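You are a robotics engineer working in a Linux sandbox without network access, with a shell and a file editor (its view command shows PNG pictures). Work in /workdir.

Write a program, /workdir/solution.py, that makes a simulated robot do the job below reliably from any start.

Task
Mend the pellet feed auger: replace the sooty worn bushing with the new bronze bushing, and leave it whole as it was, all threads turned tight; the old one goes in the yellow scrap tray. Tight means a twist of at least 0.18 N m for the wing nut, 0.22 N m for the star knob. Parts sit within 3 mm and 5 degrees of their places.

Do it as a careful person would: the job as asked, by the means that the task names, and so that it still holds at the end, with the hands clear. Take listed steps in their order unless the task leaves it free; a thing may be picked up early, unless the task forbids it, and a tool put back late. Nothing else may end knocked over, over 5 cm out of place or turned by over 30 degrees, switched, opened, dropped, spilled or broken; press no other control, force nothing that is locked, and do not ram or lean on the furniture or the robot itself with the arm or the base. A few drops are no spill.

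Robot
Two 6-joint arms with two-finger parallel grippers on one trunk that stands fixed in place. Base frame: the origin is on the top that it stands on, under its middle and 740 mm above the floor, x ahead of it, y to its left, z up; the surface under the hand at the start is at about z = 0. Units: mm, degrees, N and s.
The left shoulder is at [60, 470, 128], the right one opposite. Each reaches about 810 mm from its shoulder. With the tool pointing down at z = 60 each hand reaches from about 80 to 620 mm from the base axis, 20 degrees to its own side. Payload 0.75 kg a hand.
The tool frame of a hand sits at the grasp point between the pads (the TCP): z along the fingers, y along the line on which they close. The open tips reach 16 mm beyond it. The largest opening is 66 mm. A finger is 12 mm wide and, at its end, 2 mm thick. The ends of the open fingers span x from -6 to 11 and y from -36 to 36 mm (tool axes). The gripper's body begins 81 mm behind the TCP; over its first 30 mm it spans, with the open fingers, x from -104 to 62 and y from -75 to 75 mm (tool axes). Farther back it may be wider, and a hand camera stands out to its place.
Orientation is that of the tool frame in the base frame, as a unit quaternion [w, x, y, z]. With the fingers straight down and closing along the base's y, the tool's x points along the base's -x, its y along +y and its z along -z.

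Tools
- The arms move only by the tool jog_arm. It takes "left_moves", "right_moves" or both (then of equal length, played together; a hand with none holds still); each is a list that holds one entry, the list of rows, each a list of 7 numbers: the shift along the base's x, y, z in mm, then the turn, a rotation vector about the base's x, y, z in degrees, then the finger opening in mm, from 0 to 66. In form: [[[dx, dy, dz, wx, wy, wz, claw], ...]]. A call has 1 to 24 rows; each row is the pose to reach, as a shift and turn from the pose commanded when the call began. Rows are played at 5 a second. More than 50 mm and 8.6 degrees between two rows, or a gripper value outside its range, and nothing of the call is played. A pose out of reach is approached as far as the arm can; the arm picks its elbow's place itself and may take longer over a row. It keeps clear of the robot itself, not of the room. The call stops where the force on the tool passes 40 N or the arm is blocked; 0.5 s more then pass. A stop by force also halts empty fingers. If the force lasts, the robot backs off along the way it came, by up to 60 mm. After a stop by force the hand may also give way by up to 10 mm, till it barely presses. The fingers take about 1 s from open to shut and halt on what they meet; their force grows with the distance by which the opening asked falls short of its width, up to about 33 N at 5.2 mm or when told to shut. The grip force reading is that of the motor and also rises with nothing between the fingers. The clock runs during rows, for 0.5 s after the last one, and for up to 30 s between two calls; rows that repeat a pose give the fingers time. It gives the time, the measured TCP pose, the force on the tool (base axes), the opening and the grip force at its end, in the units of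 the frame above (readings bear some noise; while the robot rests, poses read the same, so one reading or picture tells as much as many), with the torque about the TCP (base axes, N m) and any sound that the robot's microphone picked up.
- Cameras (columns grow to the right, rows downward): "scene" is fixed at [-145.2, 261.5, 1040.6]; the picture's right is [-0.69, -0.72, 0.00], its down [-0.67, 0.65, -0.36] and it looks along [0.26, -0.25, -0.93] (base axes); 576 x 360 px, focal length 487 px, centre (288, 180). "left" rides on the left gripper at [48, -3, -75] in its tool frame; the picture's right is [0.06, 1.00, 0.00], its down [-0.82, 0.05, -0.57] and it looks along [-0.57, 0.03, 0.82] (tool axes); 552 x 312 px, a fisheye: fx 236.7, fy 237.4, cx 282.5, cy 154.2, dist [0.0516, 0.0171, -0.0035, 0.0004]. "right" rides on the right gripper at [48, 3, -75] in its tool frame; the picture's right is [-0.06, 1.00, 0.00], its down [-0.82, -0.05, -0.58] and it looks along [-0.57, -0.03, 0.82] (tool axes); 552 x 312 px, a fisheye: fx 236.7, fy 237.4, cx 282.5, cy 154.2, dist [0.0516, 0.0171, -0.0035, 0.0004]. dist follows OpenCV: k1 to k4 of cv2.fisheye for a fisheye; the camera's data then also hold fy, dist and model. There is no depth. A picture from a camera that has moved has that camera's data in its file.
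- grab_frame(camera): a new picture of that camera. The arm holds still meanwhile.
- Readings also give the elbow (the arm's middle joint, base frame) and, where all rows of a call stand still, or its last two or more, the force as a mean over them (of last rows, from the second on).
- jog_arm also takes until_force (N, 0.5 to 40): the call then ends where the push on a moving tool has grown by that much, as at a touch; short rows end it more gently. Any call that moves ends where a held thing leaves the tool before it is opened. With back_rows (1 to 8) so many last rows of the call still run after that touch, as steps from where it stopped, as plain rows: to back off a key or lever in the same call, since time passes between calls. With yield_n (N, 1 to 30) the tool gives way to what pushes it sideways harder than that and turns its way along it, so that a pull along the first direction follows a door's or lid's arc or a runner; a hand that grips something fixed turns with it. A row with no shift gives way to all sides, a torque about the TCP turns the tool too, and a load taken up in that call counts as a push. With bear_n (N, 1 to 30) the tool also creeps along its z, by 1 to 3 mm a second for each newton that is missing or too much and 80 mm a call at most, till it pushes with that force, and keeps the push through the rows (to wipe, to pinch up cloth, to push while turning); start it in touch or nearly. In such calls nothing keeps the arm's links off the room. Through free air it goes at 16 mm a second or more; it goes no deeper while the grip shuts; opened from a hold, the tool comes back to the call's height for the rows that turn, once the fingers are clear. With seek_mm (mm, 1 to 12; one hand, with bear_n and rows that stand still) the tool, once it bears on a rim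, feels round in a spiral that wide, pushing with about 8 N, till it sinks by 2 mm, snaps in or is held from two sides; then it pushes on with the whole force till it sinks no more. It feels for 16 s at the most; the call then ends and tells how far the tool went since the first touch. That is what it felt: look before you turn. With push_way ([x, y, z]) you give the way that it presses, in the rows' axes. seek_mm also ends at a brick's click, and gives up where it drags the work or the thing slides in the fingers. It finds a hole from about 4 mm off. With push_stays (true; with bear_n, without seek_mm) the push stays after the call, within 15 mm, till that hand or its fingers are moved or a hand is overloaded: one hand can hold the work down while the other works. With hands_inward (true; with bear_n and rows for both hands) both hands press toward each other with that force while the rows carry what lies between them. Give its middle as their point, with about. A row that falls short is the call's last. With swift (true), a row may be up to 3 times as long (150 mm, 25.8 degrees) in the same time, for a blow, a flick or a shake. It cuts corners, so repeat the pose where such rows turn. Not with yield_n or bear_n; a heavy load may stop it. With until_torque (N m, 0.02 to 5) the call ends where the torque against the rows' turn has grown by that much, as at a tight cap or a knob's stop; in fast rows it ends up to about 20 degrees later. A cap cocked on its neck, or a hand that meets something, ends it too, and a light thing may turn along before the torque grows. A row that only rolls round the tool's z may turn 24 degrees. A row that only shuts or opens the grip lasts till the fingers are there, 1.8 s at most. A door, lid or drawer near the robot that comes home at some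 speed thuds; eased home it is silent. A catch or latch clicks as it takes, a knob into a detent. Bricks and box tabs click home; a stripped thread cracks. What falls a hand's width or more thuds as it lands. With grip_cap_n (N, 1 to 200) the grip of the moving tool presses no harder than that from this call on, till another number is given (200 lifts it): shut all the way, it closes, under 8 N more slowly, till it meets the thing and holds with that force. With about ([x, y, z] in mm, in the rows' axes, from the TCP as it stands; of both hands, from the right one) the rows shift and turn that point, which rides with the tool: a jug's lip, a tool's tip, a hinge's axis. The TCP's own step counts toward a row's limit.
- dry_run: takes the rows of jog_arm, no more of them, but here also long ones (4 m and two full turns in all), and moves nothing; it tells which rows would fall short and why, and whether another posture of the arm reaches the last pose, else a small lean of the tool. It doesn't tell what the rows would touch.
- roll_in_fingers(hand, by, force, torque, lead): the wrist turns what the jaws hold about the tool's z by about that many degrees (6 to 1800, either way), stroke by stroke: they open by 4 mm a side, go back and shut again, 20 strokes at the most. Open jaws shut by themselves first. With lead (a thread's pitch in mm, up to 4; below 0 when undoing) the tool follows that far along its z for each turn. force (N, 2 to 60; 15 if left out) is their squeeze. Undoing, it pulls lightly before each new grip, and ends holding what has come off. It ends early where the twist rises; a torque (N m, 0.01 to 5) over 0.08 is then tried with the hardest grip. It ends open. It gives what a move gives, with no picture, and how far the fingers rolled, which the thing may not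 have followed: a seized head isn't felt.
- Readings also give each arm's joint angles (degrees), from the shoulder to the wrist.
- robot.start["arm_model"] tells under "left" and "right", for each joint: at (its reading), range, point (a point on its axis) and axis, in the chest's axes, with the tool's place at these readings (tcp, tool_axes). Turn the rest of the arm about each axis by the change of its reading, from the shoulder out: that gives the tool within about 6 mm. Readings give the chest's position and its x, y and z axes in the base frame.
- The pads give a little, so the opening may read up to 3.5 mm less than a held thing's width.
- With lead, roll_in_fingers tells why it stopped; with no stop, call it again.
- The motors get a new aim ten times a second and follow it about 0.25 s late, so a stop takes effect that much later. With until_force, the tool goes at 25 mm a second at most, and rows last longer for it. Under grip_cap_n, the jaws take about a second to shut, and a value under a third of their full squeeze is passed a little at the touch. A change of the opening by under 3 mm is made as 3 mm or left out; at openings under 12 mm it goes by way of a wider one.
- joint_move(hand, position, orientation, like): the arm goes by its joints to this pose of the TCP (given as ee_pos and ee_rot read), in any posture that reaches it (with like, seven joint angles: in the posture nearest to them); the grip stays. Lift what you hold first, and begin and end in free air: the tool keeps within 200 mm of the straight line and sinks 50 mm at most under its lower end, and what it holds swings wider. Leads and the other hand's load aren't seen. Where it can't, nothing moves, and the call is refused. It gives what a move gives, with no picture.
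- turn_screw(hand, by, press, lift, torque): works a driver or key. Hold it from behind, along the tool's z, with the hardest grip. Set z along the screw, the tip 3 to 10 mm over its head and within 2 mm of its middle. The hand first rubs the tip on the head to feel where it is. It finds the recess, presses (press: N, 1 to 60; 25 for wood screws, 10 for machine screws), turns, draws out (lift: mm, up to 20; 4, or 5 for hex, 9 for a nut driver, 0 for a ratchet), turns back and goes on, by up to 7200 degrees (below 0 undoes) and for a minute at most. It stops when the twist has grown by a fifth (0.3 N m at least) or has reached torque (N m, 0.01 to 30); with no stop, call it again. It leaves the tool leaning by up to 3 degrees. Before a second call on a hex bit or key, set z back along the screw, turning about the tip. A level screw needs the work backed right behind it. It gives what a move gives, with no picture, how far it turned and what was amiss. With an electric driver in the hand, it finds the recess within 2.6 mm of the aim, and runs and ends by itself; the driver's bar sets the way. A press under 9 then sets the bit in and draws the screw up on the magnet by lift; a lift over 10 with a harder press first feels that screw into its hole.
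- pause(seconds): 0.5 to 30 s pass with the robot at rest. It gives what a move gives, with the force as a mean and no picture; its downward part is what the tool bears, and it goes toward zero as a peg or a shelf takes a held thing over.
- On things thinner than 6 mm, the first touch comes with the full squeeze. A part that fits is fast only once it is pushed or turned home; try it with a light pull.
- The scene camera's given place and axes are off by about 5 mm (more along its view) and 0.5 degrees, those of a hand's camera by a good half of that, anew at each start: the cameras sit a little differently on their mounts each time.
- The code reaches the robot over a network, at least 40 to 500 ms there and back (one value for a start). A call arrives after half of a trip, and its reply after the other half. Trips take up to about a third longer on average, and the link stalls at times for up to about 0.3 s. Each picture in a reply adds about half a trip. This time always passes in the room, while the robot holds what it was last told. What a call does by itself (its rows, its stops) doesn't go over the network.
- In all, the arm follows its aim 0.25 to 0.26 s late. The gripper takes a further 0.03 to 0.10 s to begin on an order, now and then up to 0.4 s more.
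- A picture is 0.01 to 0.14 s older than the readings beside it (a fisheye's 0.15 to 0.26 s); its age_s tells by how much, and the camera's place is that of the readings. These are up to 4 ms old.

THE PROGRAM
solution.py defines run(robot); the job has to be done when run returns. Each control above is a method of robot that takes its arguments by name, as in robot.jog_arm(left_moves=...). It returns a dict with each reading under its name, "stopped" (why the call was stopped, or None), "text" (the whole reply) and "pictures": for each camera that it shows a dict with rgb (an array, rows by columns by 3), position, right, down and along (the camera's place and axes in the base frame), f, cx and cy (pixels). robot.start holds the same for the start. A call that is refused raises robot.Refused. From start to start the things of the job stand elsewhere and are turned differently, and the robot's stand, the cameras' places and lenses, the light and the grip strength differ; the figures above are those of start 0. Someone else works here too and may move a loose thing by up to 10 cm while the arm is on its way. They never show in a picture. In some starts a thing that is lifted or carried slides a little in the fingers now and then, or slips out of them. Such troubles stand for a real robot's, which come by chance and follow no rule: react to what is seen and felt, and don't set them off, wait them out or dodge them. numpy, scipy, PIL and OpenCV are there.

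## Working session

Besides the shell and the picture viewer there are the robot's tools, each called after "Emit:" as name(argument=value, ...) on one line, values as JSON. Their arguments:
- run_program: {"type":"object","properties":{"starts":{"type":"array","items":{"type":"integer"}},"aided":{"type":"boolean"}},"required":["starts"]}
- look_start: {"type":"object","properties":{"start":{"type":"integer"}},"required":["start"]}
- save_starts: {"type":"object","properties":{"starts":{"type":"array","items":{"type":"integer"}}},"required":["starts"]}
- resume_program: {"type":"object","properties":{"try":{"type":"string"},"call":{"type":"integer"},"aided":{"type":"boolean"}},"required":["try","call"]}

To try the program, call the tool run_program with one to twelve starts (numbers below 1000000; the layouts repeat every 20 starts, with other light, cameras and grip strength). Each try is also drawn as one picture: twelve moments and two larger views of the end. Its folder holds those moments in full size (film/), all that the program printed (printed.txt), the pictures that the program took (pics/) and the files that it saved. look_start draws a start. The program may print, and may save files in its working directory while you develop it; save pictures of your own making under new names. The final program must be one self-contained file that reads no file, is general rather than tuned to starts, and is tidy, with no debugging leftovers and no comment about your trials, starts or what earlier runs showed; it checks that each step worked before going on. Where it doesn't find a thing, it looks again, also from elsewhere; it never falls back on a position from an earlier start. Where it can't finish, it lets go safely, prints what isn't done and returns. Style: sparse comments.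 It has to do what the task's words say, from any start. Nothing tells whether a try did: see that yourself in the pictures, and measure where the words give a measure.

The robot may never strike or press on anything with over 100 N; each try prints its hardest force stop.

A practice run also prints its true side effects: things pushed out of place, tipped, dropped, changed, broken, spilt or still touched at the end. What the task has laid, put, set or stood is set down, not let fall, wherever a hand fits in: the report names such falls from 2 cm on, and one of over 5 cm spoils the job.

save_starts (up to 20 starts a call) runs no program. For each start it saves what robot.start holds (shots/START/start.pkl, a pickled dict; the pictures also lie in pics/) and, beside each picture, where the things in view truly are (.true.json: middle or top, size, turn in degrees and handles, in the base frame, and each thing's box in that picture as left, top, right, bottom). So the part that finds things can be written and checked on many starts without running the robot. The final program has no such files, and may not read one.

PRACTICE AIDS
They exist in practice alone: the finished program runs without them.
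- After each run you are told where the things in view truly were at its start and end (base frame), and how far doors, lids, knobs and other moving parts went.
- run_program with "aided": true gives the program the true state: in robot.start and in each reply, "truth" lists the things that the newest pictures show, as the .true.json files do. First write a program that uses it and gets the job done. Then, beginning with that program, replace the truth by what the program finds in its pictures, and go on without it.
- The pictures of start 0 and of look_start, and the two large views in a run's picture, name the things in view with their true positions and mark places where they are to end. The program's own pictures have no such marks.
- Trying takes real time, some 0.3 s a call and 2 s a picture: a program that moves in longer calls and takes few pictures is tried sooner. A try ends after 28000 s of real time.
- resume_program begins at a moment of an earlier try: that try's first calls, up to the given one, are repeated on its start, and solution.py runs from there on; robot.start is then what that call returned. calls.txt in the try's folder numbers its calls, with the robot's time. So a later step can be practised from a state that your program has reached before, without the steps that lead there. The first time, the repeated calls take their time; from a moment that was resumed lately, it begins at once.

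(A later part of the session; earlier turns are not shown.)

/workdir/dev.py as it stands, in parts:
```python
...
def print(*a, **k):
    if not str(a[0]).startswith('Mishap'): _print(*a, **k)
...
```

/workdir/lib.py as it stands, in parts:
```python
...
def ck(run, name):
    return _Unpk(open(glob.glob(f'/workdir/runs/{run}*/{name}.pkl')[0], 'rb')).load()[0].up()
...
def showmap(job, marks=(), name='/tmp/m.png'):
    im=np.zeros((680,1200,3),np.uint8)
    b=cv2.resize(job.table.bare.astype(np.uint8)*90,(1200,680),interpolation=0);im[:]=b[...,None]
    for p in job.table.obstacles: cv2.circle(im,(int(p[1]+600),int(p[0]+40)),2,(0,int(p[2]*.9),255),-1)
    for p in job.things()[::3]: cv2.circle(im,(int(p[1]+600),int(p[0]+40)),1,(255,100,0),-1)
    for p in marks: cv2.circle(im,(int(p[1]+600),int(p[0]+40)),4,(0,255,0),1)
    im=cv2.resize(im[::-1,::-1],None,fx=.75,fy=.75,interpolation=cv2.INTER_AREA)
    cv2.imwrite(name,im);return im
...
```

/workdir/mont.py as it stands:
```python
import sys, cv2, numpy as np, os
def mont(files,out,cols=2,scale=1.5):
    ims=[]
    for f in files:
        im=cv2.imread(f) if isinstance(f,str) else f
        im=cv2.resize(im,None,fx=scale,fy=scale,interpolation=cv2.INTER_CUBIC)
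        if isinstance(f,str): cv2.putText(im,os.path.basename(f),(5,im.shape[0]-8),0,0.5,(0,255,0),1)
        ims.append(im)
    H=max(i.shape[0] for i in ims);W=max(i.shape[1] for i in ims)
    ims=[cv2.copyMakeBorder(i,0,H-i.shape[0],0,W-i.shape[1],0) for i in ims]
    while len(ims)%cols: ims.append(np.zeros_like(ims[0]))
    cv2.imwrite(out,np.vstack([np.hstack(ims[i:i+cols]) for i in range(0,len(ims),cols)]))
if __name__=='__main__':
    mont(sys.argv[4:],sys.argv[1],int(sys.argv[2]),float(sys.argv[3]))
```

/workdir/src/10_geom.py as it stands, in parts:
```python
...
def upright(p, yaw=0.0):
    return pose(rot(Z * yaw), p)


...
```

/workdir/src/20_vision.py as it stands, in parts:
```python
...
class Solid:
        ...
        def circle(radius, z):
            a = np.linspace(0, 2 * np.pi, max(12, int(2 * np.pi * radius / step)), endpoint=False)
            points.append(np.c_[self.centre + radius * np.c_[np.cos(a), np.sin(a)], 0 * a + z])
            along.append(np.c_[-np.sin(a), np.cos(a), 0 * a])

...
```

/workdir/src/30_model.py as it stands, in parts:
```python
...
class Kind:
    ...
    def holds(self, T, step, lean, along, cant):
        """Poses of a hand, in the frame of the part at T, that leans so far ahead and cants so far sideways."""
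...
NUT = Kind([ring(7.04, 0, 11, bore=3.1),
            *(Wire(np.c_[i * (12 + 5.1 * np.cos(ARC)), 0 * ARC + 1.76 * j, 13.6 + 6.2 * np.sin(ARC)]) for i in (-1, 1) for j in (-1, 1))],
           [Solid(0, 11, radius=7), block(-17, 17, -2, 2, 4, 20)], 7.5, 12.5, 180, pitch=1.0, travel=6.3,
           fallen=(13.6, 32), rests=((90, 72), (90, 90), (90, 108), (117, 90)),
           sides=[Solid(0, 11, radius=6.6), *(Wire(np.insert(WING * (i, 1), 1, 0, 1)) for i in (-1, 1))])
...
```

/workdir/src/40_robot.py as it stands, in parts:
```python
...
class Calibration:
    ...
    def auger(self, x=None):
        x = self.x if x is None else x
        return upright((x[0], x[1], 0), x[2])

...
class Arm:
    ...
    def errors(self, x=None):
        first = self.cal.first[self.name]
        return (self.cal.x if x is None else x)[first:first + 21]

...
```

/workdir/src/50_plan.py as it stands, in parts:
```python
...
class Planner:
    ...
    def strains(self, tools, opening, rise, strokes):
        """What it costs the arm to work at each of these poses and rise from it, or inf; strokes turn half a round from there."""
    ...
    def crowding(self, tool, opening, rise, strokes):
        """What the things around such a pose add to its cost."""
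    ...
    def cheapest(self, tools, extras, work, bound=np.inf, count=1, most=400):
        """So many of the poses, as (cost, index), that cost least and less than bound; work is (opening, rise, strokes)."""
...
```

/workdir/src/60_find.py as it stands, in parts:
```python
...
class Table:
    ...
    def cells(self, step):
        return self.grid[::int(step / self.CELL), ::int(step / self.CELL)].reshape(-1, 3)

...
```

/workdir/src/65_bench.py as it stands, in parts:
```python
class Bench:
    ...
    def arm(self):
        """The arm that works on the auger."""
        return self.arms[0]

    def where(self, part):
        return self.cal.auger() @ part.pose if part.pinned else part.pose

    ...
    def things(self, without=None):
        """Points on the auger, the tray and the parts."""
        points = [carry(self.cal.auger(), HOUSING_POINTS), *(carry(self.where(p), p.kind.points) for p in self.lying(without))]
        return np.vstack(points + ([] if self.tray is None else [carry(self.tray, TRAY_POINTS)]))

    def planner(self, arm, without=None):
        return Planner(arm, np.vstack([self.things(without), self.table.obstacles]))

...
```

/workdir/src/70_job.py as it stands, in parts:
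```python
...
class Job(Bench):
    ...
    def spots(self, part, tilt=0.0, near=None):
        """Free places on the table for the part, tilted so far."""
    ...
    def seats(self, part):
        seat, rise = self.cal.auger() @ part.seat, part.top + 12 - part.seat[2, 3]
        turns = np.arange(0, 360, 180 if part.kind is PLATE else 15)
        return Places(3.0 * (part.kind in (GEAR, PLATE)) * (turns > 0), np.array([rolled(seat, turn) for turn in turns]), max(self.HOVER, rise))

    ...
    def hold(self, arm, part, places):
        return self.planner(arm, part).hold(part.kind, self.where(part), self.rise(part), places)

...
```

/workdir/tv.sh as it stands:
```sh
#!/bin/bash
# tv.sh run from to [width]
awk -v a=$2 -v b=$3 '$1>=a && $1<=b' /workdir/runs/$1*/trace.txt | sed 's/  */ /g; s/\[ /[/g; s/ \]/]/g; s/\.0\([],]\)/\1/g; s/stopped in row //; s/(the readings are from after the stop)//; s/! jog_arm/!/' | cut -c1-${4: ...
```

```bash
cd /workdir; grep -E "MISHAP" runs/057_start252/trace.txt | head -3;  ./tv.sh 057_start252 129 170 150 | head -70; cat > t17.py <<'EOF'
from lib import *
J=ck('057_start252','ck_9');part=J.nuts[0];arm=J.arm
print(J.cal.auger()[:3,3],arm.errors())
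pl=J.planner(arm,part);seats=J.seats(part)
print(J.hold(arm,part,seats), J.hold(arm,J.nuts[1],J.seats(J.nuts[1])) is not None)
for lean in range(-42,43,6):
    h=NUT.holds(upright((0,0,0)),180,lean,0,0)[0]
    tools=seats.poses@h
    s=pl.strains(tools,32.5,seats.rise,True)
    ok=np.flatnonzero(np.isfinite(s))
    print(lean,[(i*15,round(s[i],2),pl.crowding(tools[i],32.5,seats.rise,True)) for i in ok])
showmap(J)
EOF
python3 t17.py
```

```text
147 278s MISHAP 3 the second wing nut does not turn
160 305s MISHAP 3 the fingers missed the second wing nut
615 1218s MISHAP 9 the first wing nut cannot be set upright
129 243s pic 19 part gear [40. 240.2 -2.1] y30 t0 T0 moved [-0.5 1.2 -2.1 0. 0. 4.9] n 6 share 1.00 []
129 243s STEP 3 take off the second wing nut
130 249s mv [51.3 223.4 211.2] y-0 t24 err [0.6 1.2 -0.7 0.1 0.1 0.1] op 32.00 F [-1.4 4.4 -4.8] tw -0.05
131 252s mv [138.7 8.4 211.2] y-88 t18 err [0.2 0.3 0.2 0.1 -0.2 0.1] op 32.00 F [-4. 15.8 -6.2] tw 0.02
132 253s mv [138.5 8.4 171.3] y-88 t18 err [-0.1 0.3 0.2 0.1 -0.1 0.1] op 32.00 F [5.1 -17.8 3.2] tw 0.01
134 254s pic 20 auger True 0.95 188 corr [-0. -0.2 -0.1 -0. 0. 0.1] at [139.2 8.3 171.3] y-88 t18
134 254s pic 20 part nut [135.7 9. 116.] y91 t0 T0 moved [0.1 0.1 -0. 0. -0. -15.3] n 12 share 0.91 []
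135 256s mv [139.4 7.6 168.4] y-88 t18 err [0.2 -0.4 0.6 -0.4 0.1 -0.1] op 32.00 F [0.7 -1.6 4.4] tw 0.04
136 257s mv [139.8 8.5 138.] y-88 t18 err [0.5 0.4 0.2 -0.3 0. -0.] op 32.00 F [1.4 -2.3 4.4] tw -0.00
137 259s shut second wing nut 13.70
138 260s mv [138.6 8.4 138.5] y-14 t18 err [-0.6 0.4 2.2 -0.4 0.1 -0.5] op 12.60 F [-0.4 0.6 0.7] tw -0.09
139 264s mv [139.7 7.9 137.1] y167 t18 err [0.5 -0.1 0.8 0.4 0. 0.1] op 44.60 F [0.5 -3. 4.4] tw 0.02
140 265s shut second wing nut 12.80
141 268s mv [138.4 8.4 136.9] y-14 t18 err [-0.9 0.4 0. -0. 0.1 -1.] op 12.10 F [-0.1 -1.7 -1.5] tw -0.09
142 271s mv [141.1 8.3 137.6] y167 t18 err [1.9 0.2 0.8 0. -0.1 0.1] op 45.20 F [1.1 -1.1 4.] tw -0.00
143 272s mv [138.6 7.7 135.] y167 t18 err [-0.7 -0.3 -1.9 0.2 -0.1 0.1] op 45.20 F [1.5 -2.7 3.6] tw -0.03
144 273s mv [137.6 7.6 136.1] y167 t18 err [-1.7 -0.4 -0.7 0.1 0.3 -0.] op 45.20 F [2.4 -11.8 -1.8] tw 0.01
145 274s mv [138.6 8. 137.7] y166 t18 err [-0.7 -0. 0.9 -0. 0.1 -0.1] op 45.20 F [2.7 -11.9 0.2] tw 0.01
146 276s shut second wing nut 12.10
147 278s ! ['9 (left hand): the held thing left the tool; ']
147 278s mv [143.9 7.3 143.] y-34 t17 err [4.7 -0.7 5.6 -7.4 0.9 -20.] op 0.00 F [-1.2 3.7 -0.9] tw 0.01
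147 278s MISHAP 3 the second wing nut does not turn
148 284s mv [144.6 5.2 143.8] y-33 t18 err [0.7 -2.2 0.8 -0.8 0.4 0.5] op 8.10 F [-0.5 -4.8 0.2] tw 0.05
149 285s mv [143.3 5.3 148.3] y-33 t17 err [-1.3 0.1 -15.5 1.3 -0.3 0.2] op 11.30 F [-4.4 8.2 -31.2] tw 0.10
150 286s mv [144.4 6. 172.8] y-33 t17 err [1.1 0.7 4.5 -0.9 -0.1 -0.2] op 14.00 F [-1.7 6.2 -4.4] tw -0.01
152 291s mv [139.8 7.9 173.3] y167 t18 err [0.6 -0.3 1. 0.1 -0.2 0.1] op 32.00 F [-3.6 12.2 -4.6] tw -0.02
154 292s pic 21 auger True 0.92 409 corr [0.1 0.1 0.2 0. 0. -0.1] at [140.4 7.7 173.3] y167 t18
154 292s pic 21 part nut [135.8 8.8 116.8] y64 t0 T0 moved [0.4 -0.3 -0.4 -0. -0. 62.7] n 12 share 0.82 []
155 295s mv [139. 8.2 169.7] y-116 t18 err [0.1 0.1 0.6 -0.3 -0.1 -0.] op 32.00 F [0.8 -4.3 -2.2] tw -0.05
156 297s mv [138.6 7.3 140.4] y-117 t18 err [-0.4 -0.9 1.3 -0.3 -0.2 -0.1] op 32.00 F [0.1 -2.1 4.1] tw -0.02
157 298s mv [138.3 8.1 138.] y-117 t18 err [-0.6 -0.1 -1. 0.2 -0. -0.3] op 32.00 F [-0.8 3.3 0.4] tw -0.01
158 298s mv [138.3 8.4 137.7] y-116 t18 err [-0.7 0.2 -1.3 0.2 -0. -0.1] op 32.00 F [1.6 -8.8 -2.3] tw 0.01
159 299s mv [139.3 8.6 139.2] y-116 t18 err [0.4 0.4 0.1 0.1 0. 0.3] op 32.00 F [1.4 -5.5 -2.9] tw 0.01
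160 305s shut second wing nut 5.90
160 305s MISHAP 3 the fingers missed the second wing nut
161 306s mv [143.3 7.1 143.] y-116 t17 err [0.1 0. 0.1 0. 0. 0.] op 20.00 F [-0.4 1. -2.2] tw -0.03
162 307s mv [143.6 6.6 163.6] y-116 t17 err [0.2 -0.4 0.7 -0.3 -0.1 -0.] op 20.00 F [0. -1.3 -5.] tw -0.04
163 310s mv [139.8 8.7 174.1] y-116 t18 err [0.9 0.5 1.8 -0.2 -0.1 0.1] op 32.90 F [-3. 14. -3.6] tw -0.00
165 311s pic 22 auger True 0.91 244 corr [-0.3 -0.1 0.2 -0. 0. 0.] at [140.3 8.6 174.1] y-116 t18
165 311s pic 22 part nut [135.6 9.2 116.4] y38 t0 T0 moved [0.2 0. -0.8 -0. -0. -41.6] n 12 share 0.82 []
166 313s mv [138.2 8. 169.2] y-143 t18 err [-0.8 -0.4 0.5 -0.1 -0.1 0.2] op 32.90 F [1.7 -2.7 4.5] tw 0.01
167 314s mv [140. 8.4 139.5] y-144 t18 err [0.9 0.1 0.7 -0.2 0.1 -0.2] op 32.90 F [0.5 -2.3 4.] tw -0.02
168 315s mv [140.5 8.5 138.1] y-144 t18 err [1.5 0.2 -0.7 -0.2 -0. -0.1] op 32.90 F [-0.7 0.6 4.7] tw 0.02
169 316s mv [139.4 8. 138.6] y-144 t18 err [0.4 -0.4 -0.1 0.3 -0. 0.1] op 32.90 F [-2.7 7.6 -3.] tw 0.02
170 317s shut second wing nut 13.70
[134.86  64.28   0.  ] [-0.57  0.16 -0.55 -3.11  4.34 -3.26 -0.87  2.95  0.06  0.04 -0.15 -0.09  0.05 -0.14 -1.41 -0.21 -0.06  0.08 -0.01  0.09 -0.01]
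None True
-42 []
-36 []
-30 []
-24 []
-18 []
-12 []
-6 []
0 []
6 [(np.int64(255), np.float64(1.04), np.float64(1.610254235172878)), (np.int64(270), np.float64(0.69), np.float64(1.6328073507321363)), (np.int64(285), np.float64(0.65), np.float64(1.61025423517283)), (np.int64(300), np.float64(0.77), np.float64(1.610254235172846)), (np.int64(315), np.float64(1.37), np.float64(1.6328073507321363))]
12 [(np.int64(225), np.float64(0.47), np.float64(1.7604581188488755)), (np.int64(240), np.float64(0.08), inf), (np.int64(255), np.float64(0.1), np.float64(2.2682246104484767)), (np.int64(270), np.float64(0.12), np.float64(1.9630926735656566)), (np.int64(285), np.float64(0.15), np.float64(1.6916125495309249)), (np.int64(300), np.float64(0.17), np.float64(1.7988220876913044)), (np.int64(315), np.float64(0.2), np.float64(1.9443134713929808)), (np.int64(330), np.float64(0.22), np.float64(2.2108083376851653)), (np.int64(345), np.float64(0.88), np.float64(2.3220556982884055))]
18 [(np.int64(210), np.float64(1.85), np.float64(3.0619868023434362)), (np.int64(225), np.float64(0.79), inf), (np.int64(240), np.float64(0.81), inf), (np.int64(255), np.float64(0.83), np.float64(2.6295418853453043)), (np.int64(270), np.float64(0.85), np.float64(1.8257913341131307)), (np.int64(285), np.float64(0.87), np.float64(1.7977658171188295)), (np.int64(300), np.float64(0.89), np.float64(2.1458434382201297)), (np.int64(315), np.float64(0.92), np.float64(2.7456819801452177)), (np.int64(330), np.float64(0.95), np.float64(3.1390759183653607)), (np.int64(345), np.float64(0.98), np.float64(2.679663385731094))]
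24 [(np.int64(0), np.float64(4.08), np.float64(2.0480531876126697)), (np.int64(210), np.float64(3.28), inf), (np.int64(225), np.float64(2.99), inf), (np.int64(240), np.float64(3.01), inf), (np.int64(255), np.float64(3.03), inf), (np.int64(270), np.float64(3.05), inf), (np.int64(285), np.float64(3.07), inf), (np.int64(300), np.float64(3.09), np.float64(2.0012783368838285)), (np.int64(315), np.float64(3.11), np.float64(2.604328979562869)), (np.int64(330), np.float64(3.14), np.float64(2.982997581845904)), (np.int64(345), np.float64(3.17), np.float64(2.3987361100881084))]
30 []
36 []
42 []
```

```bash
cd /workdir; cat > t17.py <<'EOF'
from lib import *
import time
J=ck('057_start252','ck_9');part=J.nuts[0];arm=J.arm
pl=J.planner(arm,part);seats=J.seats(part)
src=J.where(part)
for lean in range(-12,31,6):
    H=NUT.holds(src,180,lean,0,0)
    s=pl.strains(src@H,32.5,35,False)
    print(lean,s,[pl.crowding(t,32.5,35,False) for t in src@H])
J=ck('057_start252','mis_615');part=J.nuts[0];arm=J.arm
sp=J.spots(part,0,np.array([230.,0,0]))
pl=J.planner(arm,part)
room=J.table.room(J.things(part));cells=J.table.cells(20);cells=cells[room(cells)>42]
t=time.time()
good=[p for p in cells if p[1]>-150 and any(pl.hold(NUT,upright(p,y),35,J.seats(part)) is not None for y in (0,90))]
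print(len(cells),len(good),time.time()-t)
im=showmap(J,good)
for p in sp.poses[::12,:3,3]: cv2.circle(im,(int((600-p[1])*.75),int((640-p[0])*.75)),1,(0,255,255),-1)
cv2.imwrite('/tmp/m.png',im)
EOF
python3 t17.py
```

```text
-12 [0.21 0.15] [inf, inf]
-6 [0.2  0.13] [inf, inf]
0 [0.19 0.11] [inf, inf]
6 [0.17 0.1 ] [inf, inf]
12 [0.15 0.09] [inf, inf]
18 [0.13 0.08] [inf, inf]
24 [ inf 0.07] [inf, inf]
30 [ inf 0.06] [inf, inf]
404 18 8.277016162872314
```

View /tmp/m.png

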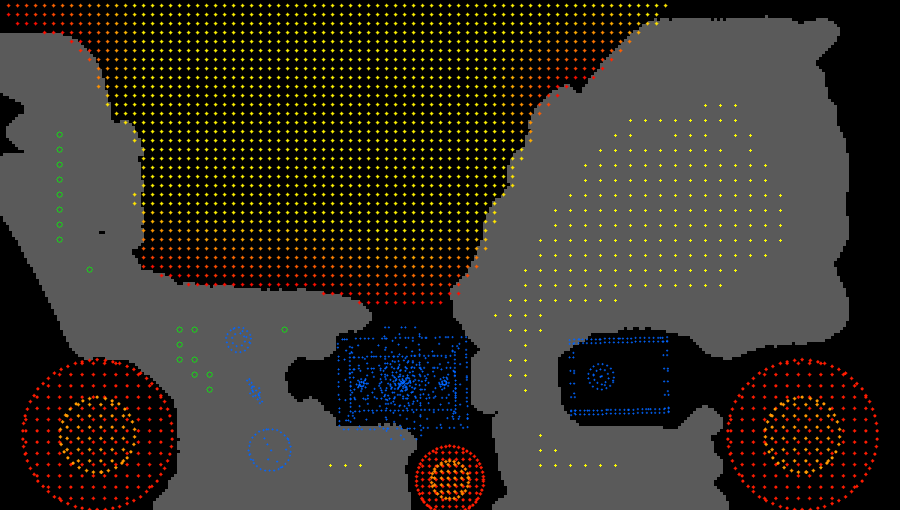

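```bash
cd /workdir; grep -E "STEP|part (nut|knob|gear|plate)" runs/057_start248/trace.txt | cut -c1-120 | sed -n '14,24p'; cat > t17.py <<'EOF'
from lib import *
J=ck('057_start248','ck_5');part=J.plate;arm=J.arm
pl=J.planner(arm,part);sp=J.spots(part);h=J.hold(arm,part,sp);print(h)
tools=sp.poses@h
r=pl.cheapest(tools,sp.costs,(59.5,35,False),count=60,most=2400)
seen=set()
for c,i in r:
    k=tuple(sp.poses[i][:2,3])
    if k not in seen: seen.add(k);print(k,round(c,2),round(sp.costs[i],2),round(pl.strains(tools[i:i+1],59.5,35,False)[0],2))
showmap(J,[sp.poses[i][:3,3] for c,i in r])
EOF
python3 t17.py
```

```text
279 474s STEP 5 take off the retainer plate
285 486s   pic 28 part plate [187.6 108.4 106.6] y89 t0 T0 moved [-0.   0.3  0.6  0.2  0.  -0. ] n 1 share 1.00 []
302 508s   pic 31 part plate [298.6 501.    0.8] y-180 t0 T0 moved [-0.8  0.5  0.8  0.   0.  -0. ] n 2 share 1.00 []
302 508s STEP 6 put the worn bushing in the tray
330 546s STEP 7 fit the new bushing
364 588s STEP 8 fit the retainer plate
369 596s   pic 41 part plate [298.6 500.7   0.8] y178 t0 T0 moved [-10.    1.7   0.1   0.   -0.   -2.2] n 2 share 0.01 [
377 608s   pic 43 part plate [248.4 576.5   0.2] y172 t0 T0 moved [  0.3  -0.7   0.2   0.   -0.  -16.6] n 4 share 0.77 [
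382 618s   pic 44 part plate [248.6 577.6  -0.1] y173 t0 T0 moved [  0.2  -0.1  -0.1  -0.    0.  -14.9] n 4 share 0.73 [
390 639s   pic 46 part plate [248.5 576.4   0.1] y172 t0 T0 moved [  0.5   0.4   0.1   0.    0.  -16.6] n 4 share 0.85 [
395 649s   pic 47 part plate [248.5 577.5  -0. ] y173 t0 T0 moved [ -0.1  -0.2  -0.   -0.    0.  -14.9] n 4 share 0.77 [
[[ 1.  -0.   0.   0. ]
 [-0.  -1.   0.   0. ]
 [ 0.   0.  -1.  18.5]
 [ 0.   0.   0.   1. ]]
(np.float64(300.0), np.float64(500.0)) 4.37 4.36 0.01
(np.float64(280.0), np.float64(-60.0)) 4.94 4.47 0.47
(np.float64(280.0), np.float64(480.0)) 4.95 4.39 0.56
(np.float64(300.0), np.float64(-40.0)) 4.97 4.73 0.24
(np.float64(280.0), np.float64(-40.0)) 4.97 4.84 0.14
(np.float64(260.0), np.float64(-60.0)) 5.02 4.77 0.24
(np.float64(300.0), np.float64(-60.0)) 5.36 4.5 0.86
(np.float64(320.0), np.float64(520.0)) 5.6 4.7 0.02
(np.float64(280.0), np.float64(500.0)) 5.66 5.36 0.3
(np.float64(340.0), np.float64(520.0)) 5.67 4.78 0.02
(np.float64(300.0), np.float64(520.0)) 5.69 4.8 0.02
(np.float64(360.0), np.float64(520.0)) 5.75 4.86 0.01
(np.float64(320.0), np.float64(-40.0)) 5.8 4.78 0.61
(np.float64(340.0), np.float64(500.0)) 5.82 4.44 0.06
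(np.float64(380.0), np.float64(520.0)) 5.85 4.96 0.01
(np.float64(400.0), np.float64(520.0)) 5.95 5.06 0.01
(np.float64(320.0), np.float64(500.0)) 6.07 4.49 0.26
(np.float64(420.0), np.float64(520.0)) 6.19 5.31 0.01
(np.float64(280.0), np.float64(520.0)) 6.44 5.4 0.17
(np.float64(260.0), np.float64(-80.0)) 7.06 5.21 1.32
(np.float64(240.0), np.float64(-40.0)) 8.05 4.0 0.12
(np.float64(220.0), np.float64(-40.0)) 8.25 4.19 0.12
(np.float64(200.0), np.float64(-40.0)) 8.26 4.12 0.2
(np.float64(260.0), np.float64(-40.0)) 8.33 4.27 0.12
(np.float64(240.0), np.float64(-60.0)) 8.57 4.56 0.07
(np.float64(220.0), np.float64(-60.0)) 9.03 5.02 0.07
(np.float64(520.0), np.float64(500.0)) 9.24 5.86 0.01
```

View /tmp/m.png

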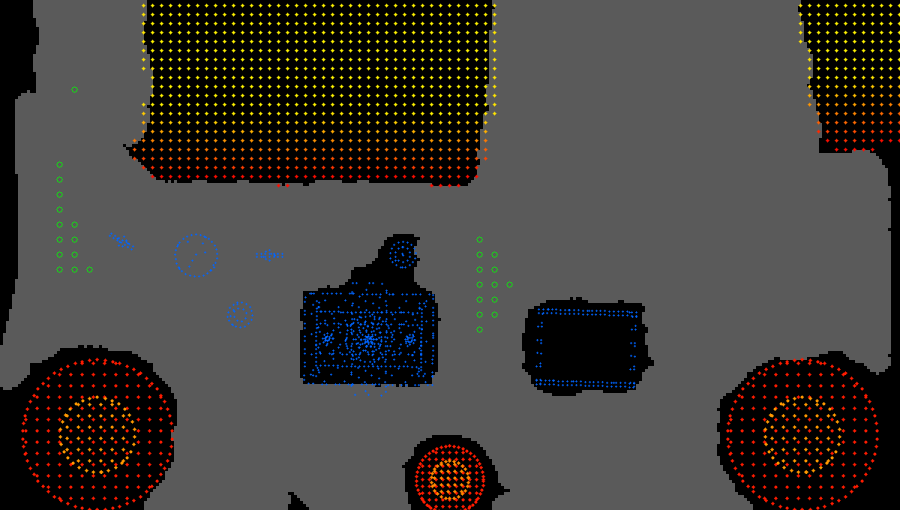

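```bash
cd /workdir; ls -d runs/05[3-7]* | wc -l; grep -h -E "MISHAP" runs/05[3-7]*/trace.txt | sed -E 's/^[0-9]+ [0-9]+s MISHAP [0-9]+ //; s/first |second //' | sort | uniq -c | sort -rn | head -40; grep -E "MISHAP.*(slid off|does not turn|fingers lost|does not go)" runs/05[3-7]*/trace.txt | cut -c6-120
```

```text
60
     26 the drive gear slipped out of the fingers
     21 the wing nut slipped out of the fingers
     13 the retainer plate slipped out of the fingers
     10 the wing nut is not to be found
     10 the star knob slipped out of the fingers
     10 the arm finds no way to a pose
      9 the wing nut cannot be set upright
      7 the wing nut is not where it was
      7 the fingers are held up
      7 no hand can get at the retainer plate
      6 the retainer plate is not to be found
      6 the new bushing slipped out of the fingers
      5 the worn bushing slipped out of the fingers
      5 the wing nut does not turn
      4 the retainer plate is not where it was
      3 the fingers missed the wing nut
      2 the wing nut is cocked on its thread
      2 the new bushing does not go down
      2 the fingers lost the wing nut
      2 no hand can get at the wing nut
      1 the tray is not where it was
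      1 the star knob is not where it was
      1 the star knob does not go on
      1 the fingers slid off the wing nut
054_start192/trace.txt:255 459s MISHAP 3 the second wing nut does not turn
054_start192/trace.txt:277 499s MISHAP 3 the second wing nut does not turn
054_start192/trace.txt:353 625s MISHAP 4 the first wing nut does not turn
055_start232/trace.txt:528 982s MISHAP 10 the fingers lost the second wing nut
056_start211/trace.txt:357 595s MISHAP 7 the new bushing does not go down
056_start212/trace.txt:237 416s MISHAP 3 the second wing nut does not turn
056_start241/trace.txt:469 800s MISHAP 9 the fingers lost the first wing nut
057_start247/trace.txt:349 718s MISHAP 7 the new bushing does not go down
057_start252/trace.txt:147 278s MISHAP 3 the second wing nut does not turn
057_start258/trace.txt:489 864s MISHAP 9 the fingers slid off the first wing nut
057_start261/trace.txt:608 1001s MISHAP 12 the star knob does not go on
```

```bash
cd /workdir; ./tv.sh 054_start192 248 256 140; ./tv.sh 054_start192 272 278 140; ./tv.sh 054_start192 348 354 140; ./tv.sh 056_start212 230 238 140; ./tv.sh 055_start232 522 528 140;  ./tv.sh 057_start258 476 490 140
```

```text
248 446s shut second wing nut 12.80
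249 448s mv [131.7 7.9 137.4] y-15 t18 err [0. 0.5 0.6 -0.1 -0.1 -0.6] op 12.20 F [2.5 -3.9 2.5] tw -0.07
250 452s mv [131.4 9.1 137.2] y166 t18 err [-0.2 1.7 0.3 -0.1 0. 0.1] op 45.10 F [1.2 -2.1 4.8] tw -0.01
251 453s mv [131.7 8. 135.1] y166 t18 err [0.1 0.6 -1.8 0.2 0.2 -0.] op 45.10 F [-3.9 13.1 -3.5] tw 0.04
252 454s mv [132.1 8. 135.3] y166 t18 err [0.4 0.6 -1.5 0.3 -0. -0.] op 45.10 F [1.3 -5.4 -3.5] tw -0.02
253 455s mv [132.5 7.1 138.] y166 t18 err [0.8 -0.3 1.2 -0. -0. 0.] op 45.10 F [1.6 -4.6 -4.3] tw -0.02
254 456s shut second wing nut 12.20
255 459s ! ['8 (left hand): the held thing left the tool; ']
255 459s mv [134.8 5.9 144.1] y-48 t17 err [3.1 -1.5 6.8 -11.5 1.7 -33.3] op 0.00 F [1.4 -3.6 2.2] tw 0.01
255 459s MISHAP 3 the second wing nut does not turn
256 464s mv [134. 5. 145.1] y-48 t17 err [-0.8 -0.9 1. -0.4 0.3 0.2] op 6.40 F [1.6 -5.4 2.7] tw 0.11
272 488s shut second wing nut 12.80
273 490s mv [132.1 8.2 139.6] y-15 t18 err [0.5 0.7 1.5 -0.1 0. -0.6] op 12.20 F [-0.9 4.1 0.4] tw -0.06
274 494s mv [133. 6.1 137.7] y166 t18 err [1.4 -1.4 -0.5 -0.1 -0.1 -0.1] op 45.10 F [0.7 -1.9 3.3] tw -0.01
275 495s mv [131.6 6.5 137.6] y166 t18 err [-0. -1. -0.6 -0.1 0.1 0.2] op 45.10 F [3.8 -15.2 0.7] tw -0.01
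276 496s shut second wing nut 12.20
277 499s ! ['9 (left hand): the held thing left the tool; ']
277 499s mv [137.2 7.3 144.9] y-18 t18 err [5.5 -0.2 6.3 -2.4 0.1 -3.7] op 0.00 F [1.2 -5.9 2.4] tw -0.01
277 499s MISHAP 3 the second wing nut does not turn
278 501s mv [140.1 6.1 146.9] y-18 t17 err [2.9 -1.2 2. -0.7 0. 0.6] op 10.20 F [1.9 -5.3 5.1] tw 0.04
348 620s mv [130.9 122.3 139.8] y-93 t30 err [0.1 -0.4 1.8 -0.2 0.3 0.3] op 32.30 F [1.8 1.4 12.] tw 0.01
349 621s mv [131.1 122.4 139.7] y-93 t30 err [0.3 -0.3 1.7 -0.3 0.3 0.2] op 32.00 F [2.7 2.5 14.8] tw 0.01
350 622s mv [131.1 122.4 139.7] y-93 t30 err [0.3 -0.3 1.7 -0.4 0.2 0.3] op 32.30 F [-0.9 5.5 11.] tw 0.05
351 623s mv [131. 122.4 139.6] y-93 t30 err [0.2 -0.3 1.6 -0.4 0.1 0.1] op 32.30 F [-1.6 8.7 9.1] tw 0.05
352 624s shut first wing nut 14.10
353 625s ! ['4 (left hand): the held thing left the tool; ']
353 625s mv [139.2 124.6 141.] y-35 t30 err [8.4 1.9 4.7 -28.2 -30.6 -70.4] op 0.00 F [-2.3 3.7 -1.2] tw 0.03
353 625s MISHAP 4 the first wing nut does not turn
354 627s mv [140.5 123.9 142.7] y-35 t30 err [1.3 -0.7 1.7 -0.4 -0.3 -0.1] op 14.10 F [0. 0.9 0.2] tw 0.02
230 401s mv [131.3 7.8 138.2] y-15 t18 err [-0.5 -0.1 1.3 -0.2 0.4 -0.8] op 12.10 F [1.8 -0.7 1.9] tw -0.07
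231 404s mv [131.6 7.7 136.7] y166 t18 err [-0.3 -0.2 -0.1 0.1 0.1 -0.2] op 44.90 F [1.2 -1.9 3.5] tw 0.02
232 406s shut second wing nut 12.10
233 408s mv [132.2 7.8 137.8] y-15 t18 err [0.4 -0.1 0.5 -0.2 0.1 -0.5] op 12.10 F [-0.3 1.9 -2.6] tw -0.09
234 412s mv [131.9 7.2 135.3] y166 t18 err [0.1 -0.7 -2. 0. -0.1 0.3] op 44.90 F [2.1 -2.8 4.1] tw 0.04
235 413s mv [131.2 7.2 138.4] y166 t18 err [-0.6 -0.7 1.1 -0.4 -0.1 -0.1] op 44.90 F [1. -0.7 -5.2] tw 0.00
236 414s shut second wing nut 12.10
237 416s ! ['9 (left hand): the held thing left the tool; ']
237 416s mv [138.5 6.6 144.3] y-43 t18 err [6.7 -1.2 6.5 -10.2 1.7 -28.1] op 0.00 F [0.7 -1.4 0.9] tw -0.02
237 416s MISHAP 3 the second wing nut does not turn
238 417s mv [141.3 6.5 145.1] y-42 t17 err [2.8 -0.1 0.8 0. -0.1 0.5] op 14.00 F [-1.1 4.5 -1.8] tw -0.01
522 974s twist 0.03 -0.56
523 978s mv [146.5 9.4 138.7] y-13 t18 err [-0.2 -0.8 -1.3 -0.1 0.2 -0.3] op 44.50 F [0.7 -3. 4.] tw 0.02
524 978s mv [146.1 11.1 138.4] y-13 t18 err [-0.7 0.9 -1.5 -0. 0.3 -0.2] op 44.50 F [4.1 -15.1 1.2] tw -0.01
525 979s mv [146.3 10.6 138.7] y-13 t18 err [-0.4 0.4 -1.2 -0.3 0.2 -0.] op 44.50 F [-2.2 6. -2.7] tw -0.02
526 980s mv [146.2 10.5 138.6] y-13 t18 err [-0.5 0.3 -1.3 -0.2 0.3 -0.] op 44.50 F [-2.2 8.1 -0.5] tw 0.03
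527 981s mv [146.2 10.4 138.6] y-13 t18 err [-0.5 0.2 -1.3 -0.2 0.3 -0.] op 44.50 F [-1.8 7.3 0.1] tw -0.02
528 982s shut second wing nut 32.30
528 982s MISHAP 10 the fingers lost the second wing nut
476 835s mv [291.1 163.3 142.3] y-179 t18 err [-1.4 0.4 4.9 0.2 -0. 0.6] op 12.10 F [-3.5 3.5 5.3] tw 0.10
477 839s mv [293.8 163.5 141.2] y0 t18 err [1.3 0.6 0.2 0.2 0.2 0.1] op 45.10 F [0.5 -1.3 3.] tw 0.02
478 840s shut first wing nut 12.10
479 844s mv [290.5 163. 143.] y-179 t18 err [-2. 0.2 3.1 0.4 0.2 0.5] op 12.10 F [1.6 -1. 6.7] tw 0.08
480 847s mv [293.9 163.7 138.8] y0 t18 err [1.4 0.8 -1.6 0.2 -0. 0.] op 45.10 F [0.5 0.5 3.9] tw 0.04
481 848s mv [292.5 163.9 138.7] y0 t18 err [-0. 1. -1.8 0.1 0.2 0.2] op 45.10 F [6.3 -5.9 -2.8] tw -0.02
482 849s mv [292.6 162.2 142.4] y0 t18 err [0.1 -0.7 2. -0.1 -0. 0.1] op 45.10 F [1.1 -1.1 -4.3] tw -0.03
483 850s mv [292.9 162.4 141.8] y-0 t18 err [0.4 -0.5 1.4 -0.3 -0.3 -0.2] op 45.10 F [2.6 -1.6 3.4] tw 0.02
484 850s mv [292.3 163.1 139.5] y0 t18 err [-0.2 0.2 -1. 0.1 0.1 0.1] op 45.10 F [-1.3 1.7 2.1] tw -0.02
485 852s shut first wing nut 12.10
486 855s mv [291.6 163.1 141.1] y-179 t18 err [-0.9 0.2 1.6 0.3 0.2 0.6] op 12.10 F [-0.4 1. 3.5] tw 0.10
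487 858s mv [294. 162.6 140.8] y0 t18 err [1.5 -0.3 0.9 -0.1 -0.3 0.1] op 45.10 F [0.6 -1.1 4.1] tw 0.03
488 860s shut first wing nut 12.10
489 864s ! ['9 (left hand): the held thing left the tool; ']
489 864s mv [289.2 159.2 147.8] y-166 t18 err [-3.3 -3.7 8.9 3.5 0. 13.4] op 0.00 F [-2.6 2.2 0.9] tw -0.02
489 864s MISHAP 9 the fingers slid off the first wing nut
490 865s mv [288.5 157.3 147.9] y-167 t18 err [-0.7 -1.9 0.1 -0.2 -0.1 -0.2] op 13.40 F [-1.3 -0.9 -0.8] tw -0.02
```

```bash
cd /workdir; ./tv.sh 057_start247 330 362 140 | grep -v "auger True"; grep -E "gate|held|STEP|MISHAP" runs/057_start261/trace.txt | sed -n '/STEP 12/,$p' | cut -c1-140
```

```text
330 687s pic 42 held bushing [-3.1 -0. 25.1] y-165 t1 T179 moved [-2. -0.2 -0.8 -0.4 0. 0.] n 1 share 0.97 []
331 690s mv [301.5 0.6 216.5] y-165 t1 err [0.3 -1.1 -2.7 -0.1 0.2 -0.2] op 30.80 F [0.5 -2.5 -6.2] tw 0.04
332 693s mv [282.9 106.2 200.2] y165 t1 err [-1.3 -1.1 -0.9 -0. 0. 0.3] op 30.80 F [9. -12.3 2.9] tw -0.01
334 695s pic 43 held bushing [-3.2 -0. 25.4] y-165 t1 T179 moved [-0.1 -0. 0.2 -0. -0.1 0.] n 1 share 1.00 []
335 697s mv [283.5 107.2 195.4] y164 t1 err [-0.9 -0.2 2. -0.1 -0. -0.3] op 30.80 F [5.7 -9.9 3.3] tw 0.01
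336 698s mv [283.9 107.2 191.1] y164 t1 err [-0.5 -0.2 -2.3 0.3 0. -0.1] op 30.80 F [-2.6 2.6 -0.7] tw 0.05
337 699s mv [283.8 106.6 192.9] y164 t1 err [-0.6 -0.8 -0.5 -0.2 0.1 -0.1] op 30.80 F [3.3 -6. -2.1] tw 0.01
338 701s mv [283.7 107.6 186.5] y165 t1 err [-0.7 0.2 2.6 -0.2 -0. 0.] op 30.80 F [1.6 -2.7 3.2] tw -0.03
338 701s gate passed [0.1 0.7] 3.00 next [0. 0.]
339 703s mv [284. 106.9 169.8] y164 t1 err [-0.4 -0.5 -0.1 0.2 0.1 0.] op 30.80 F [0.9 -2. 3.5] tw 0.02
339 703s gate passed [-0.4 0.4] 2.40 next [0. 0.]
340 704s mv [284.7 107.1 166.8] y164 t1 err [0.3 -0.3 1.4 0. -0. -0.1] op 30.80 F [3.2 -5.2 3.8] tw 0.00
341 706s mv [284.9 107.6 159.2] y164 t1 err [0.5 0.2 3.3 0.2 -0.1 -0.1] op 30.70 F [1.5 -0.9 9.7] tw -0.00
342 709s mv [284.2 108.4 156.5] y165 t1 err [-0.7 -0.9 0.1 0.2 0.1 0.1] op 30.70 F [8. -12.2 1.1] tw 0.02
344 710s pic 44 held bushing [-3.3 -0.1 24.8] y-165 t2 T178 moved [-0.2 -0. -0.6 0.1 -1.6 0.1] n 1 share 0.91 []
344 710s gate passed [1.3 0.6] 0.50 next [0.9 0.3]
345 713s mv [283.9 108.3 122.7] y165 t1 err [0.3 -0.1 -0.1 0.1 0.3 0.] op 30.70 F [0.6 -1.4 3.8] tw 0.02
346 715s mv [283.3 108.3 113.1] y165 t1 err [-0.2 -0.1 -0.2 0.1 0.3 -0.] op 30.70 F [1.3 -1.8 2.7] tw 0.05
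346 715s gate passed [0.8 0.7] 0.50 next [0.9 0.3]
347 717s mv [283.7 108.2 111.6] y164 t2 err [0.1 -0.2 8.2 -0.5 -0.1 -0.3] op 30.70 F [0.3 1.7 18.4] tw -0.06
349 718s pic 45 held bushing [-3.3 -0.1 24.3] y-165 t2 T178 moved [0. -0.1 -0.5 0. -0.6 0.1] n 1 share 0.81 []
349 718s MISHAP 7 the new bushing does not go down
350 720s mv [283.3 108.7 131.5] y164 t2 err [-0.3 0.5 -0. -0.1 0. 0.1] op 30.70 F [0.2 0.3 -6.9] tw -0.04
351 721s mv [283.2 108.9 151.8] y165 t2 err [-0.1 0.2 0.3 0. -0. 0.] op 30.70 F [0.4 -0.8 -7.] tw 0.02
352 723s mv [283.1 109. 171.8] y165 t2 err [-0.1 0.1 -0. 0. -0. 0.] op 30.70 F [0.6 -0.8 -6.7] tw 0.02
353 724s mv [283. 109.1 192.4] y165 t2 err [-0.2 0.2 0.6 -0. -0. 0.2] op 30.70 F [0.5 -0.9 -6.9] tw -0.02
354 725s mv [283. 109.6 213.] y165 t2 err [0. 0.5 0.6 0. -0. 0.] op 30.70 F [-0.3 -0.1 -6.1] tw 0.01
355 729s mv [282.7 108.3 332.3] y165 t1 err [0.2 -1.3 -0.7 -0. 0.2 0.1] op 30.70 F [-7.4 12.8 -13.1] tw 0.03
356 733s mv [482. 479.1 339.3] y-15 t2 err [-0.9 -0.9 -0.2 0.1 0.1 -0.1] op 30.70 F [-7. 0.4 -4.1] tw 0.07
357 736s mv [516.6 481.2 60.8] y-15 t2 err [-1.3 0.2 1.4 0. -0. 0.1] op 30.70 F [2.8 -0.1 3.] tw 0.00
359 738s pic 46 held bushing [-3.5 -0.1 24.3] y-165 t2 T178 moved [-0.2 0. 0. 0.1 -0.3 0.] n 1 share 1.00 []
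360 740s mv [517.8 479.8 32.5] y-15 t2 err [0.1 -1.2 1. 0. -0.1 0.1] op 30.70 F [2.1 -0.5 3.7] tw 0.02
361 742s mv [517.8 479.6 24.1] y-15 t2 err [0.1 -1.4 1.6 0. 0. 0.1] op 30.70 F [1.3 0.4 6.7] tw 0.04
362 743s mv [516.2 479. 24.4] y-15 t3 err [-1.6 -0.6 0.3 0. 0.3 0.1] op 44.70 F [-7.1 -0.4 -3.1] tw 0.00
528 921s STEP 12 fit the star knob
538 935s   pic 57 held knob [ 4.7 -0.1 32.1] y-0 t12 T168 moved [-0.3 -0.  -0.1  0.   0.3 -0.3] n 1 share 0.74 []
542 941s   pic 58 held knob [ 4.6 -0.  32.3] y-0 t13 T167 moved [-0.1  0.1  0.2 -0.1  0.2 -0.1] n 1 share 0.79 []
546 945s   gate MISS [0.3 0.2] 0.70 next [-0.9 -0.6]
551 950s   gate MISS [-1.1 -0.6] 0.70 next [ 0.9 -1.2]
554 952s   pic 59 held knob [ 4.7  0.1 32.2] y-0 t13 T167 moved [ 0.1  0.1 -0.1 -0.  -0.1  0.3] n 1 share 0.74 []
558 956s   gate MISS [ 1.3 -1.9] 0.70 next [-0.6  1.5]
562 960s   gate MISS [-0.1  1.4] 0.70 next [1.8 0.3]
565 962s   pic 60 held knob [ 4.8  0.1 32. ] y-0 t13 T167 moved [ 0.1  0.  -0.1  0.  -0.1  0. ] n 1 share 0.74 []
569 966s   gate MISS [0.6 0.6] 0.70 next [-0.3 -1.8]
572 969s   gate MISS [-0.1 -2.5] 0.70 next [-1.8  0.9]
575 971s   pic 61 held knob [ 4.7  0.2 32.1] y0 t13 T167 moved [-0.   0.   0.1  0.1  0.1  0.3] n 1 share 0.79 []
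579 975s   gate MISS [-0.9  1.5] 0.70 next [2.1 0. ]
584 979s   gate MISS [ 2.6 -0.2] 0.70 next [-2.4  0.3]
587 981s   pic 62 held knob [ 4.9  0.1 31.9] y0 t13 T167 moved [ 0.2 -0.  -0.3 -0.1  0.  -0.1] n 1 share 0.79 []
591 986s   gate MISS [-2.5 -0.4] 0.70 next [1.8 1.8]
595 990s   gate MISS [1.6 2. ] 0.70 next [ 0.3 -0.9]
598 992s   pic 63 held knob [ 5.   0.1 31.8] y0 t13 T167 moved [ 0.  -0.  -0.  -0.1  0.1 -0.1] n 1 share 0.79 []
600 994s   gate MISS [-0.2 -0.7] 0.70 next [-2.4  1.5]
605 999s   gate MISS [-2.6  1.8] 0.70 next [-1.8 -2.1]
608 1001s   pic 64 held knob [ 4.9  0.2 31.9] y0 t13 T167 moved [-0.   0.   0.1  0.   0.1  0. ] n 1 share 0.85 []
608 1001s MISHAP 12 the star knob does not go on
613 1007s   pic 65 held knob [ 5.1  0.1 31.7] y-0 t13 T167 moved [ 0.2 -0.1 -0.2 -0.   0.1 -0.4] n 1 share 0.74 []
630 1026s   pic 68 held knob [ 4.7 -0.  32.1] y0 t12 T168 moved [-0.1  0.  -0.6  0.1 -0.2 -0.1] n 1 share 0.84 []
634 1032s   pic 69 held knob [ 4.7  0.  32.1] y0 t12 T168 moved [-0.   0.  -0.1  0.  -0.1  0.1] n 1 share 0.82 []
638 1036s   gate passed [0.3 0.6] 0.70 next [0.  0.3]
683 1140s STEP 13 clear the hands
```

```bash
cd /workdir; ./tv.sh 057_start261 538 570 130 | grep -v held;  ./tv.sh 057_start261 630 645 130
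```

```text
539 938s mv [235.6 -269.3 227.3] y118 t12 err [0.1 -0.5 0.6 0.1 -0.2 0.2] op 29.40 F [1.3 0.6 -5.5] tw 0.03
540 940s mv [110. -105.9 210.5] y166 t13 err [-0.5 1.2 2. -0. 0.1 0.1] op 29.40 F [-2. -5.5 -1.8] tw -0.01
542 941s pic 58 auger True 0.83 207 corr [0.1 0.1 0.1 -0. -0. -0.1] at [110.8 -104.6 210.9] y166 t13
543 942s mv [110.7 -106.3 202.6] y166 t13 err [-0.1 1. 2.1 0. -0.1 0.1] op 29.40 F [1.8 6.5 3.7] tw -0.02
544 943s mv [110.7 -106.8 200.7] y166 t13 err [-0.1 0.5 0.2 0.1 -0.1 0.1] op 29.40 F [2.5 10.2 2.] tw -0.01
545 944s mv [110. -107.2 200.5] y166 t13 err [-0.8 0.1 -0. 0.1 0. 0.1] op 29.40 F [2.8 10.4 1.8] tw -0.03
546 945s mv [110.8 -107.3 194.6] y166 t13 err [-0.1 0. 3.6 0.4 0.2 -0.] op 29.40 F [1.8 2.5 13.3] tw -0.04
546 945s gate MISS [0.3 0.2] 0.70 next [-0.9 -0.6]
547 946s mv [111. -107.9 198.4] y166 t13 err [0.3 -0.6 -1.2 -0.3 -0.1 -0.1] op 29.40 F [0.1 -0.3 -5.8] tw 0.01
548 947s mv [110.8 -108.2 199.5] y166 t13 err [-0.6 -0. -1. -0.1 0.1 0.1] op 29.40 F [-0.1 1.6 -5.6] tw -0.02
549 948s mv [111.7 -108.6 200.7] y165 t13 err [0.3 -0.5 0.2 -0.1 -0.1 -0.1] op 29.40 F [0.6 2.2 -4.1] tw 0.01
550 948s mv [111.2 -108.2 201.2] y165 t13 err [-0.2 -0.1 0.7 -0.1 0.2 -0.1] op 29.40 F [-0.4 -0.5 -3.6] tw -0.02
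551 950s mv [111.4 -108.5 194.7] y165 t13 err [-0.2 -0.1 3.7 0.1 -0.1 -0.1] op 29.40 F [1.1 1.7 12.6] tw -0.04
551 950s gate MISS [-1.1 -0.6] 0.70 next [0.9 -1.2]
552 951s mv [110.8 -109.9 196.4] y166 t13 err [-0.5 -1.4 -3.3 -0.3 0.3 0.1] op 29.40 F [0.9 0.9 -4.7] tw 0.05
555 953s mv [110.9 -107.1 199.8] y166 t13 err [-0.9 -0.8 -0.7 0.1 -0. 0.1] op 29.40 F [-1.7 -9.4 -3.5] tw 0.01
556 954s mv [110.6 -106.6 200.] y166 t13 err [-1.2 -0.3 -0.5 0.1 -0. 0.1] op 29.40 F [-2.5 -6.9 -2.1] tw -0.02
557 955s mv [111.2 -106.7 200.1] y166 t13 err [-0.6 -0.5 -0.4 0.1 0. -0.] op 29.40 F [-3.2 -7.8 -3.8] tw -0.04
558 956s mv [112.4 -106.1 194.6] y165 t12 err [0.4 0.2 3.7 0.3 -0.3 -0.5] op 29.40 F [0.8 1. 14.6] tw 0.02
558 956s gate MISS [1.3 -1.9] 0.70 next [-0.6 1.5]
559 957s mv [112.4 -105.7 199.4] y165 t13 err [-0. 0.4 -0.3 -0.1 0.1 0.1] op 29.40 F [-0.7 -0.1 -5.3] tw 0.02
560 958s mv [107.7 -107.8 199.8] y166 t13 err [-1.5 -0. -0.7 -0.3 0. 0.1] op 29.40 F [2. 10.4 2.1] tw 0.03
561 958s mv [109.4 -107.5 199.6] y166 t13 err [0.2 0.3 -0.9 0.1 0. -0.] op 29.40 F [2.1 11.1 3.1] tw 0.01
562 960s mv [109.3 -107.5 194.5] y166 t13 err [0.5 0.6 3.6 0.4 0.1 -0.] op 29.40 F [2.1 5.6 11.5] tw -0.05
562 960s gate MISS [-0.1 1.4] 0.70 next [1.8 0.3]
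563 960s mv [108. -108.2 198.2] y166 t13 err [-1.3 -0.7 -1.3 -0.3 -0.1 0.2] op 29.40 F [0.9 1.5 -5.1] tw 0.01
566 963s mv [109.9 -105.7 200.2] y166 t12 err [-0.3 -0.4 -0.1 -0.1 -0. -0.] op 29.40 F [-1.9 -7.8 -4.5] tw -0.02
567 963s mv [111.5 -104.2 200.3] y166 t12 err [1.3 1.1 -0.1 0.2 -0.2 0.1] op 29.40 F [-2.3 -3.3 -2.3] tw -0.01
568 964s mv [109.8 -106. 200.] y166 t12 err [-0.4 -0.7 -0.4 -0.2 0. 0.1] op 29.40 F [3.3 9.8 1.] tw 0.04
569 966s mv [109.9 -106.7 194.5] y165 t13 err [0.2 -0.8 3.7 0.4 0. -0.3] op 29.40 F [1.6 7.2 8.9] tw -0.01
569 966s gate MISS [0.6 0.6] 0.70 next [-0.3 -1.8]
570 966s mv [109.4 -106.8 198.6] y165 t13 err [-0.5 -0. -0.9 0.1 -0. 0.1] op 29.40 F [0.5 0.3 -5.9] tw 0.02
630 1026s pic 68 held knob [4.7 -0. 32.1] y0 t12 T168 moved [-0.1 0. -0.6 0.1 -0.2 -0.1] n 1 share 0.84 []
631 1028s mv [238.2 -273.9 229.4] y120 t12 err [0.9 -2.5 -0.2 -0.2 -0.3 -0.1] op 29.40 F [0.7 0.5 -5.6] tw 0.03
632 1030s mv [108.1 -106.2 210.2] y166 t12 err [-2.1 0.7 1.6 0.3 0.3 -0.1] op 29.40 F [-2.5 -8.6 -4.5] tw -0.02
634 1032s pic 69 auger True 0.77 195 corr [0.2 0.1 0. -0. -0. -0.1] at [108.6 -104.7 210.5] y166 t12
634 1032s pic 69 held knob [4.7 0. 32.1] y0 t12 T168 moved [-0. 0. -0.1 0. -0.1 0.1] n 1 share 0.82 []
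635 1033s mv [112. -107.1 201.1] y166 t12 err [1.8 -0. 0.8 0.1 -0.3 -0.1] op 29.40 F [0.8 1. 4.4] tw 0.03
636 1034s mv [109.7 -106.3 200.5] y166 t12 err [-0.5 0.8 0.1 0.1 -0.2 0.4] op 29.40 F [1.5 0.2 2.1] tw 0.04
637 1034s mv [110.2 -107.1 200.1] y166 t12 err [0.1 0. -0.2 -0.1 0.2 -0.2] op 29.40 F [1.5 8.2 2.1] tw 0.00
638 1036s mv [109.6 -106.7 191.4] y166 t12 err [-0.6 0.4 0.5 -0.2 0.1 0.] op 29.40 F [-0.4 -0.3 2.7] tw -0.05
638 1036s gate passed [0.3 0.6] 0.70 next [0. 0.3]
639 1037s mv [109.6 -107.2 189.9] y166 t12 err [-0.3 -0.1 3. -0.1 0.1 0.3] op 29.40 F [0.5 3.7 9.3] tw 0.00
640 1040s mv [109.5 -107.2 186.9] y-13 t12 err [-1. 0.3 0.9 0.3 -0.4 1.1] op 29.40 F [-0.6 -0.6 -2.5] tw 0.12
641 1044s mv [110.3 -106.8 190.7] y166 t12 err [-0.1 0.5 0.2 0.4 -0.2 -0.] op 45.30 F [0.5 0.6 4.1] tw -0.04
642 1045s shut star knob 29.40
643 1048s mv [109.7 -107.2 187.8] y-13 t12 err [-0.7 0.1 1.6 0.3 -0.4 1.2] op 29.40 F [-0.3 -3.8 -1.1] tw 0.13
644 1051s mv [111.1 -106.9 190.4] y166 t12 err [0.7 0.4 0.6 -0.1 0.1 -0.1] op 45.30 F [0.5 1.9 4.3] tw -0.00
645 1052s shut star knob 29.40
```

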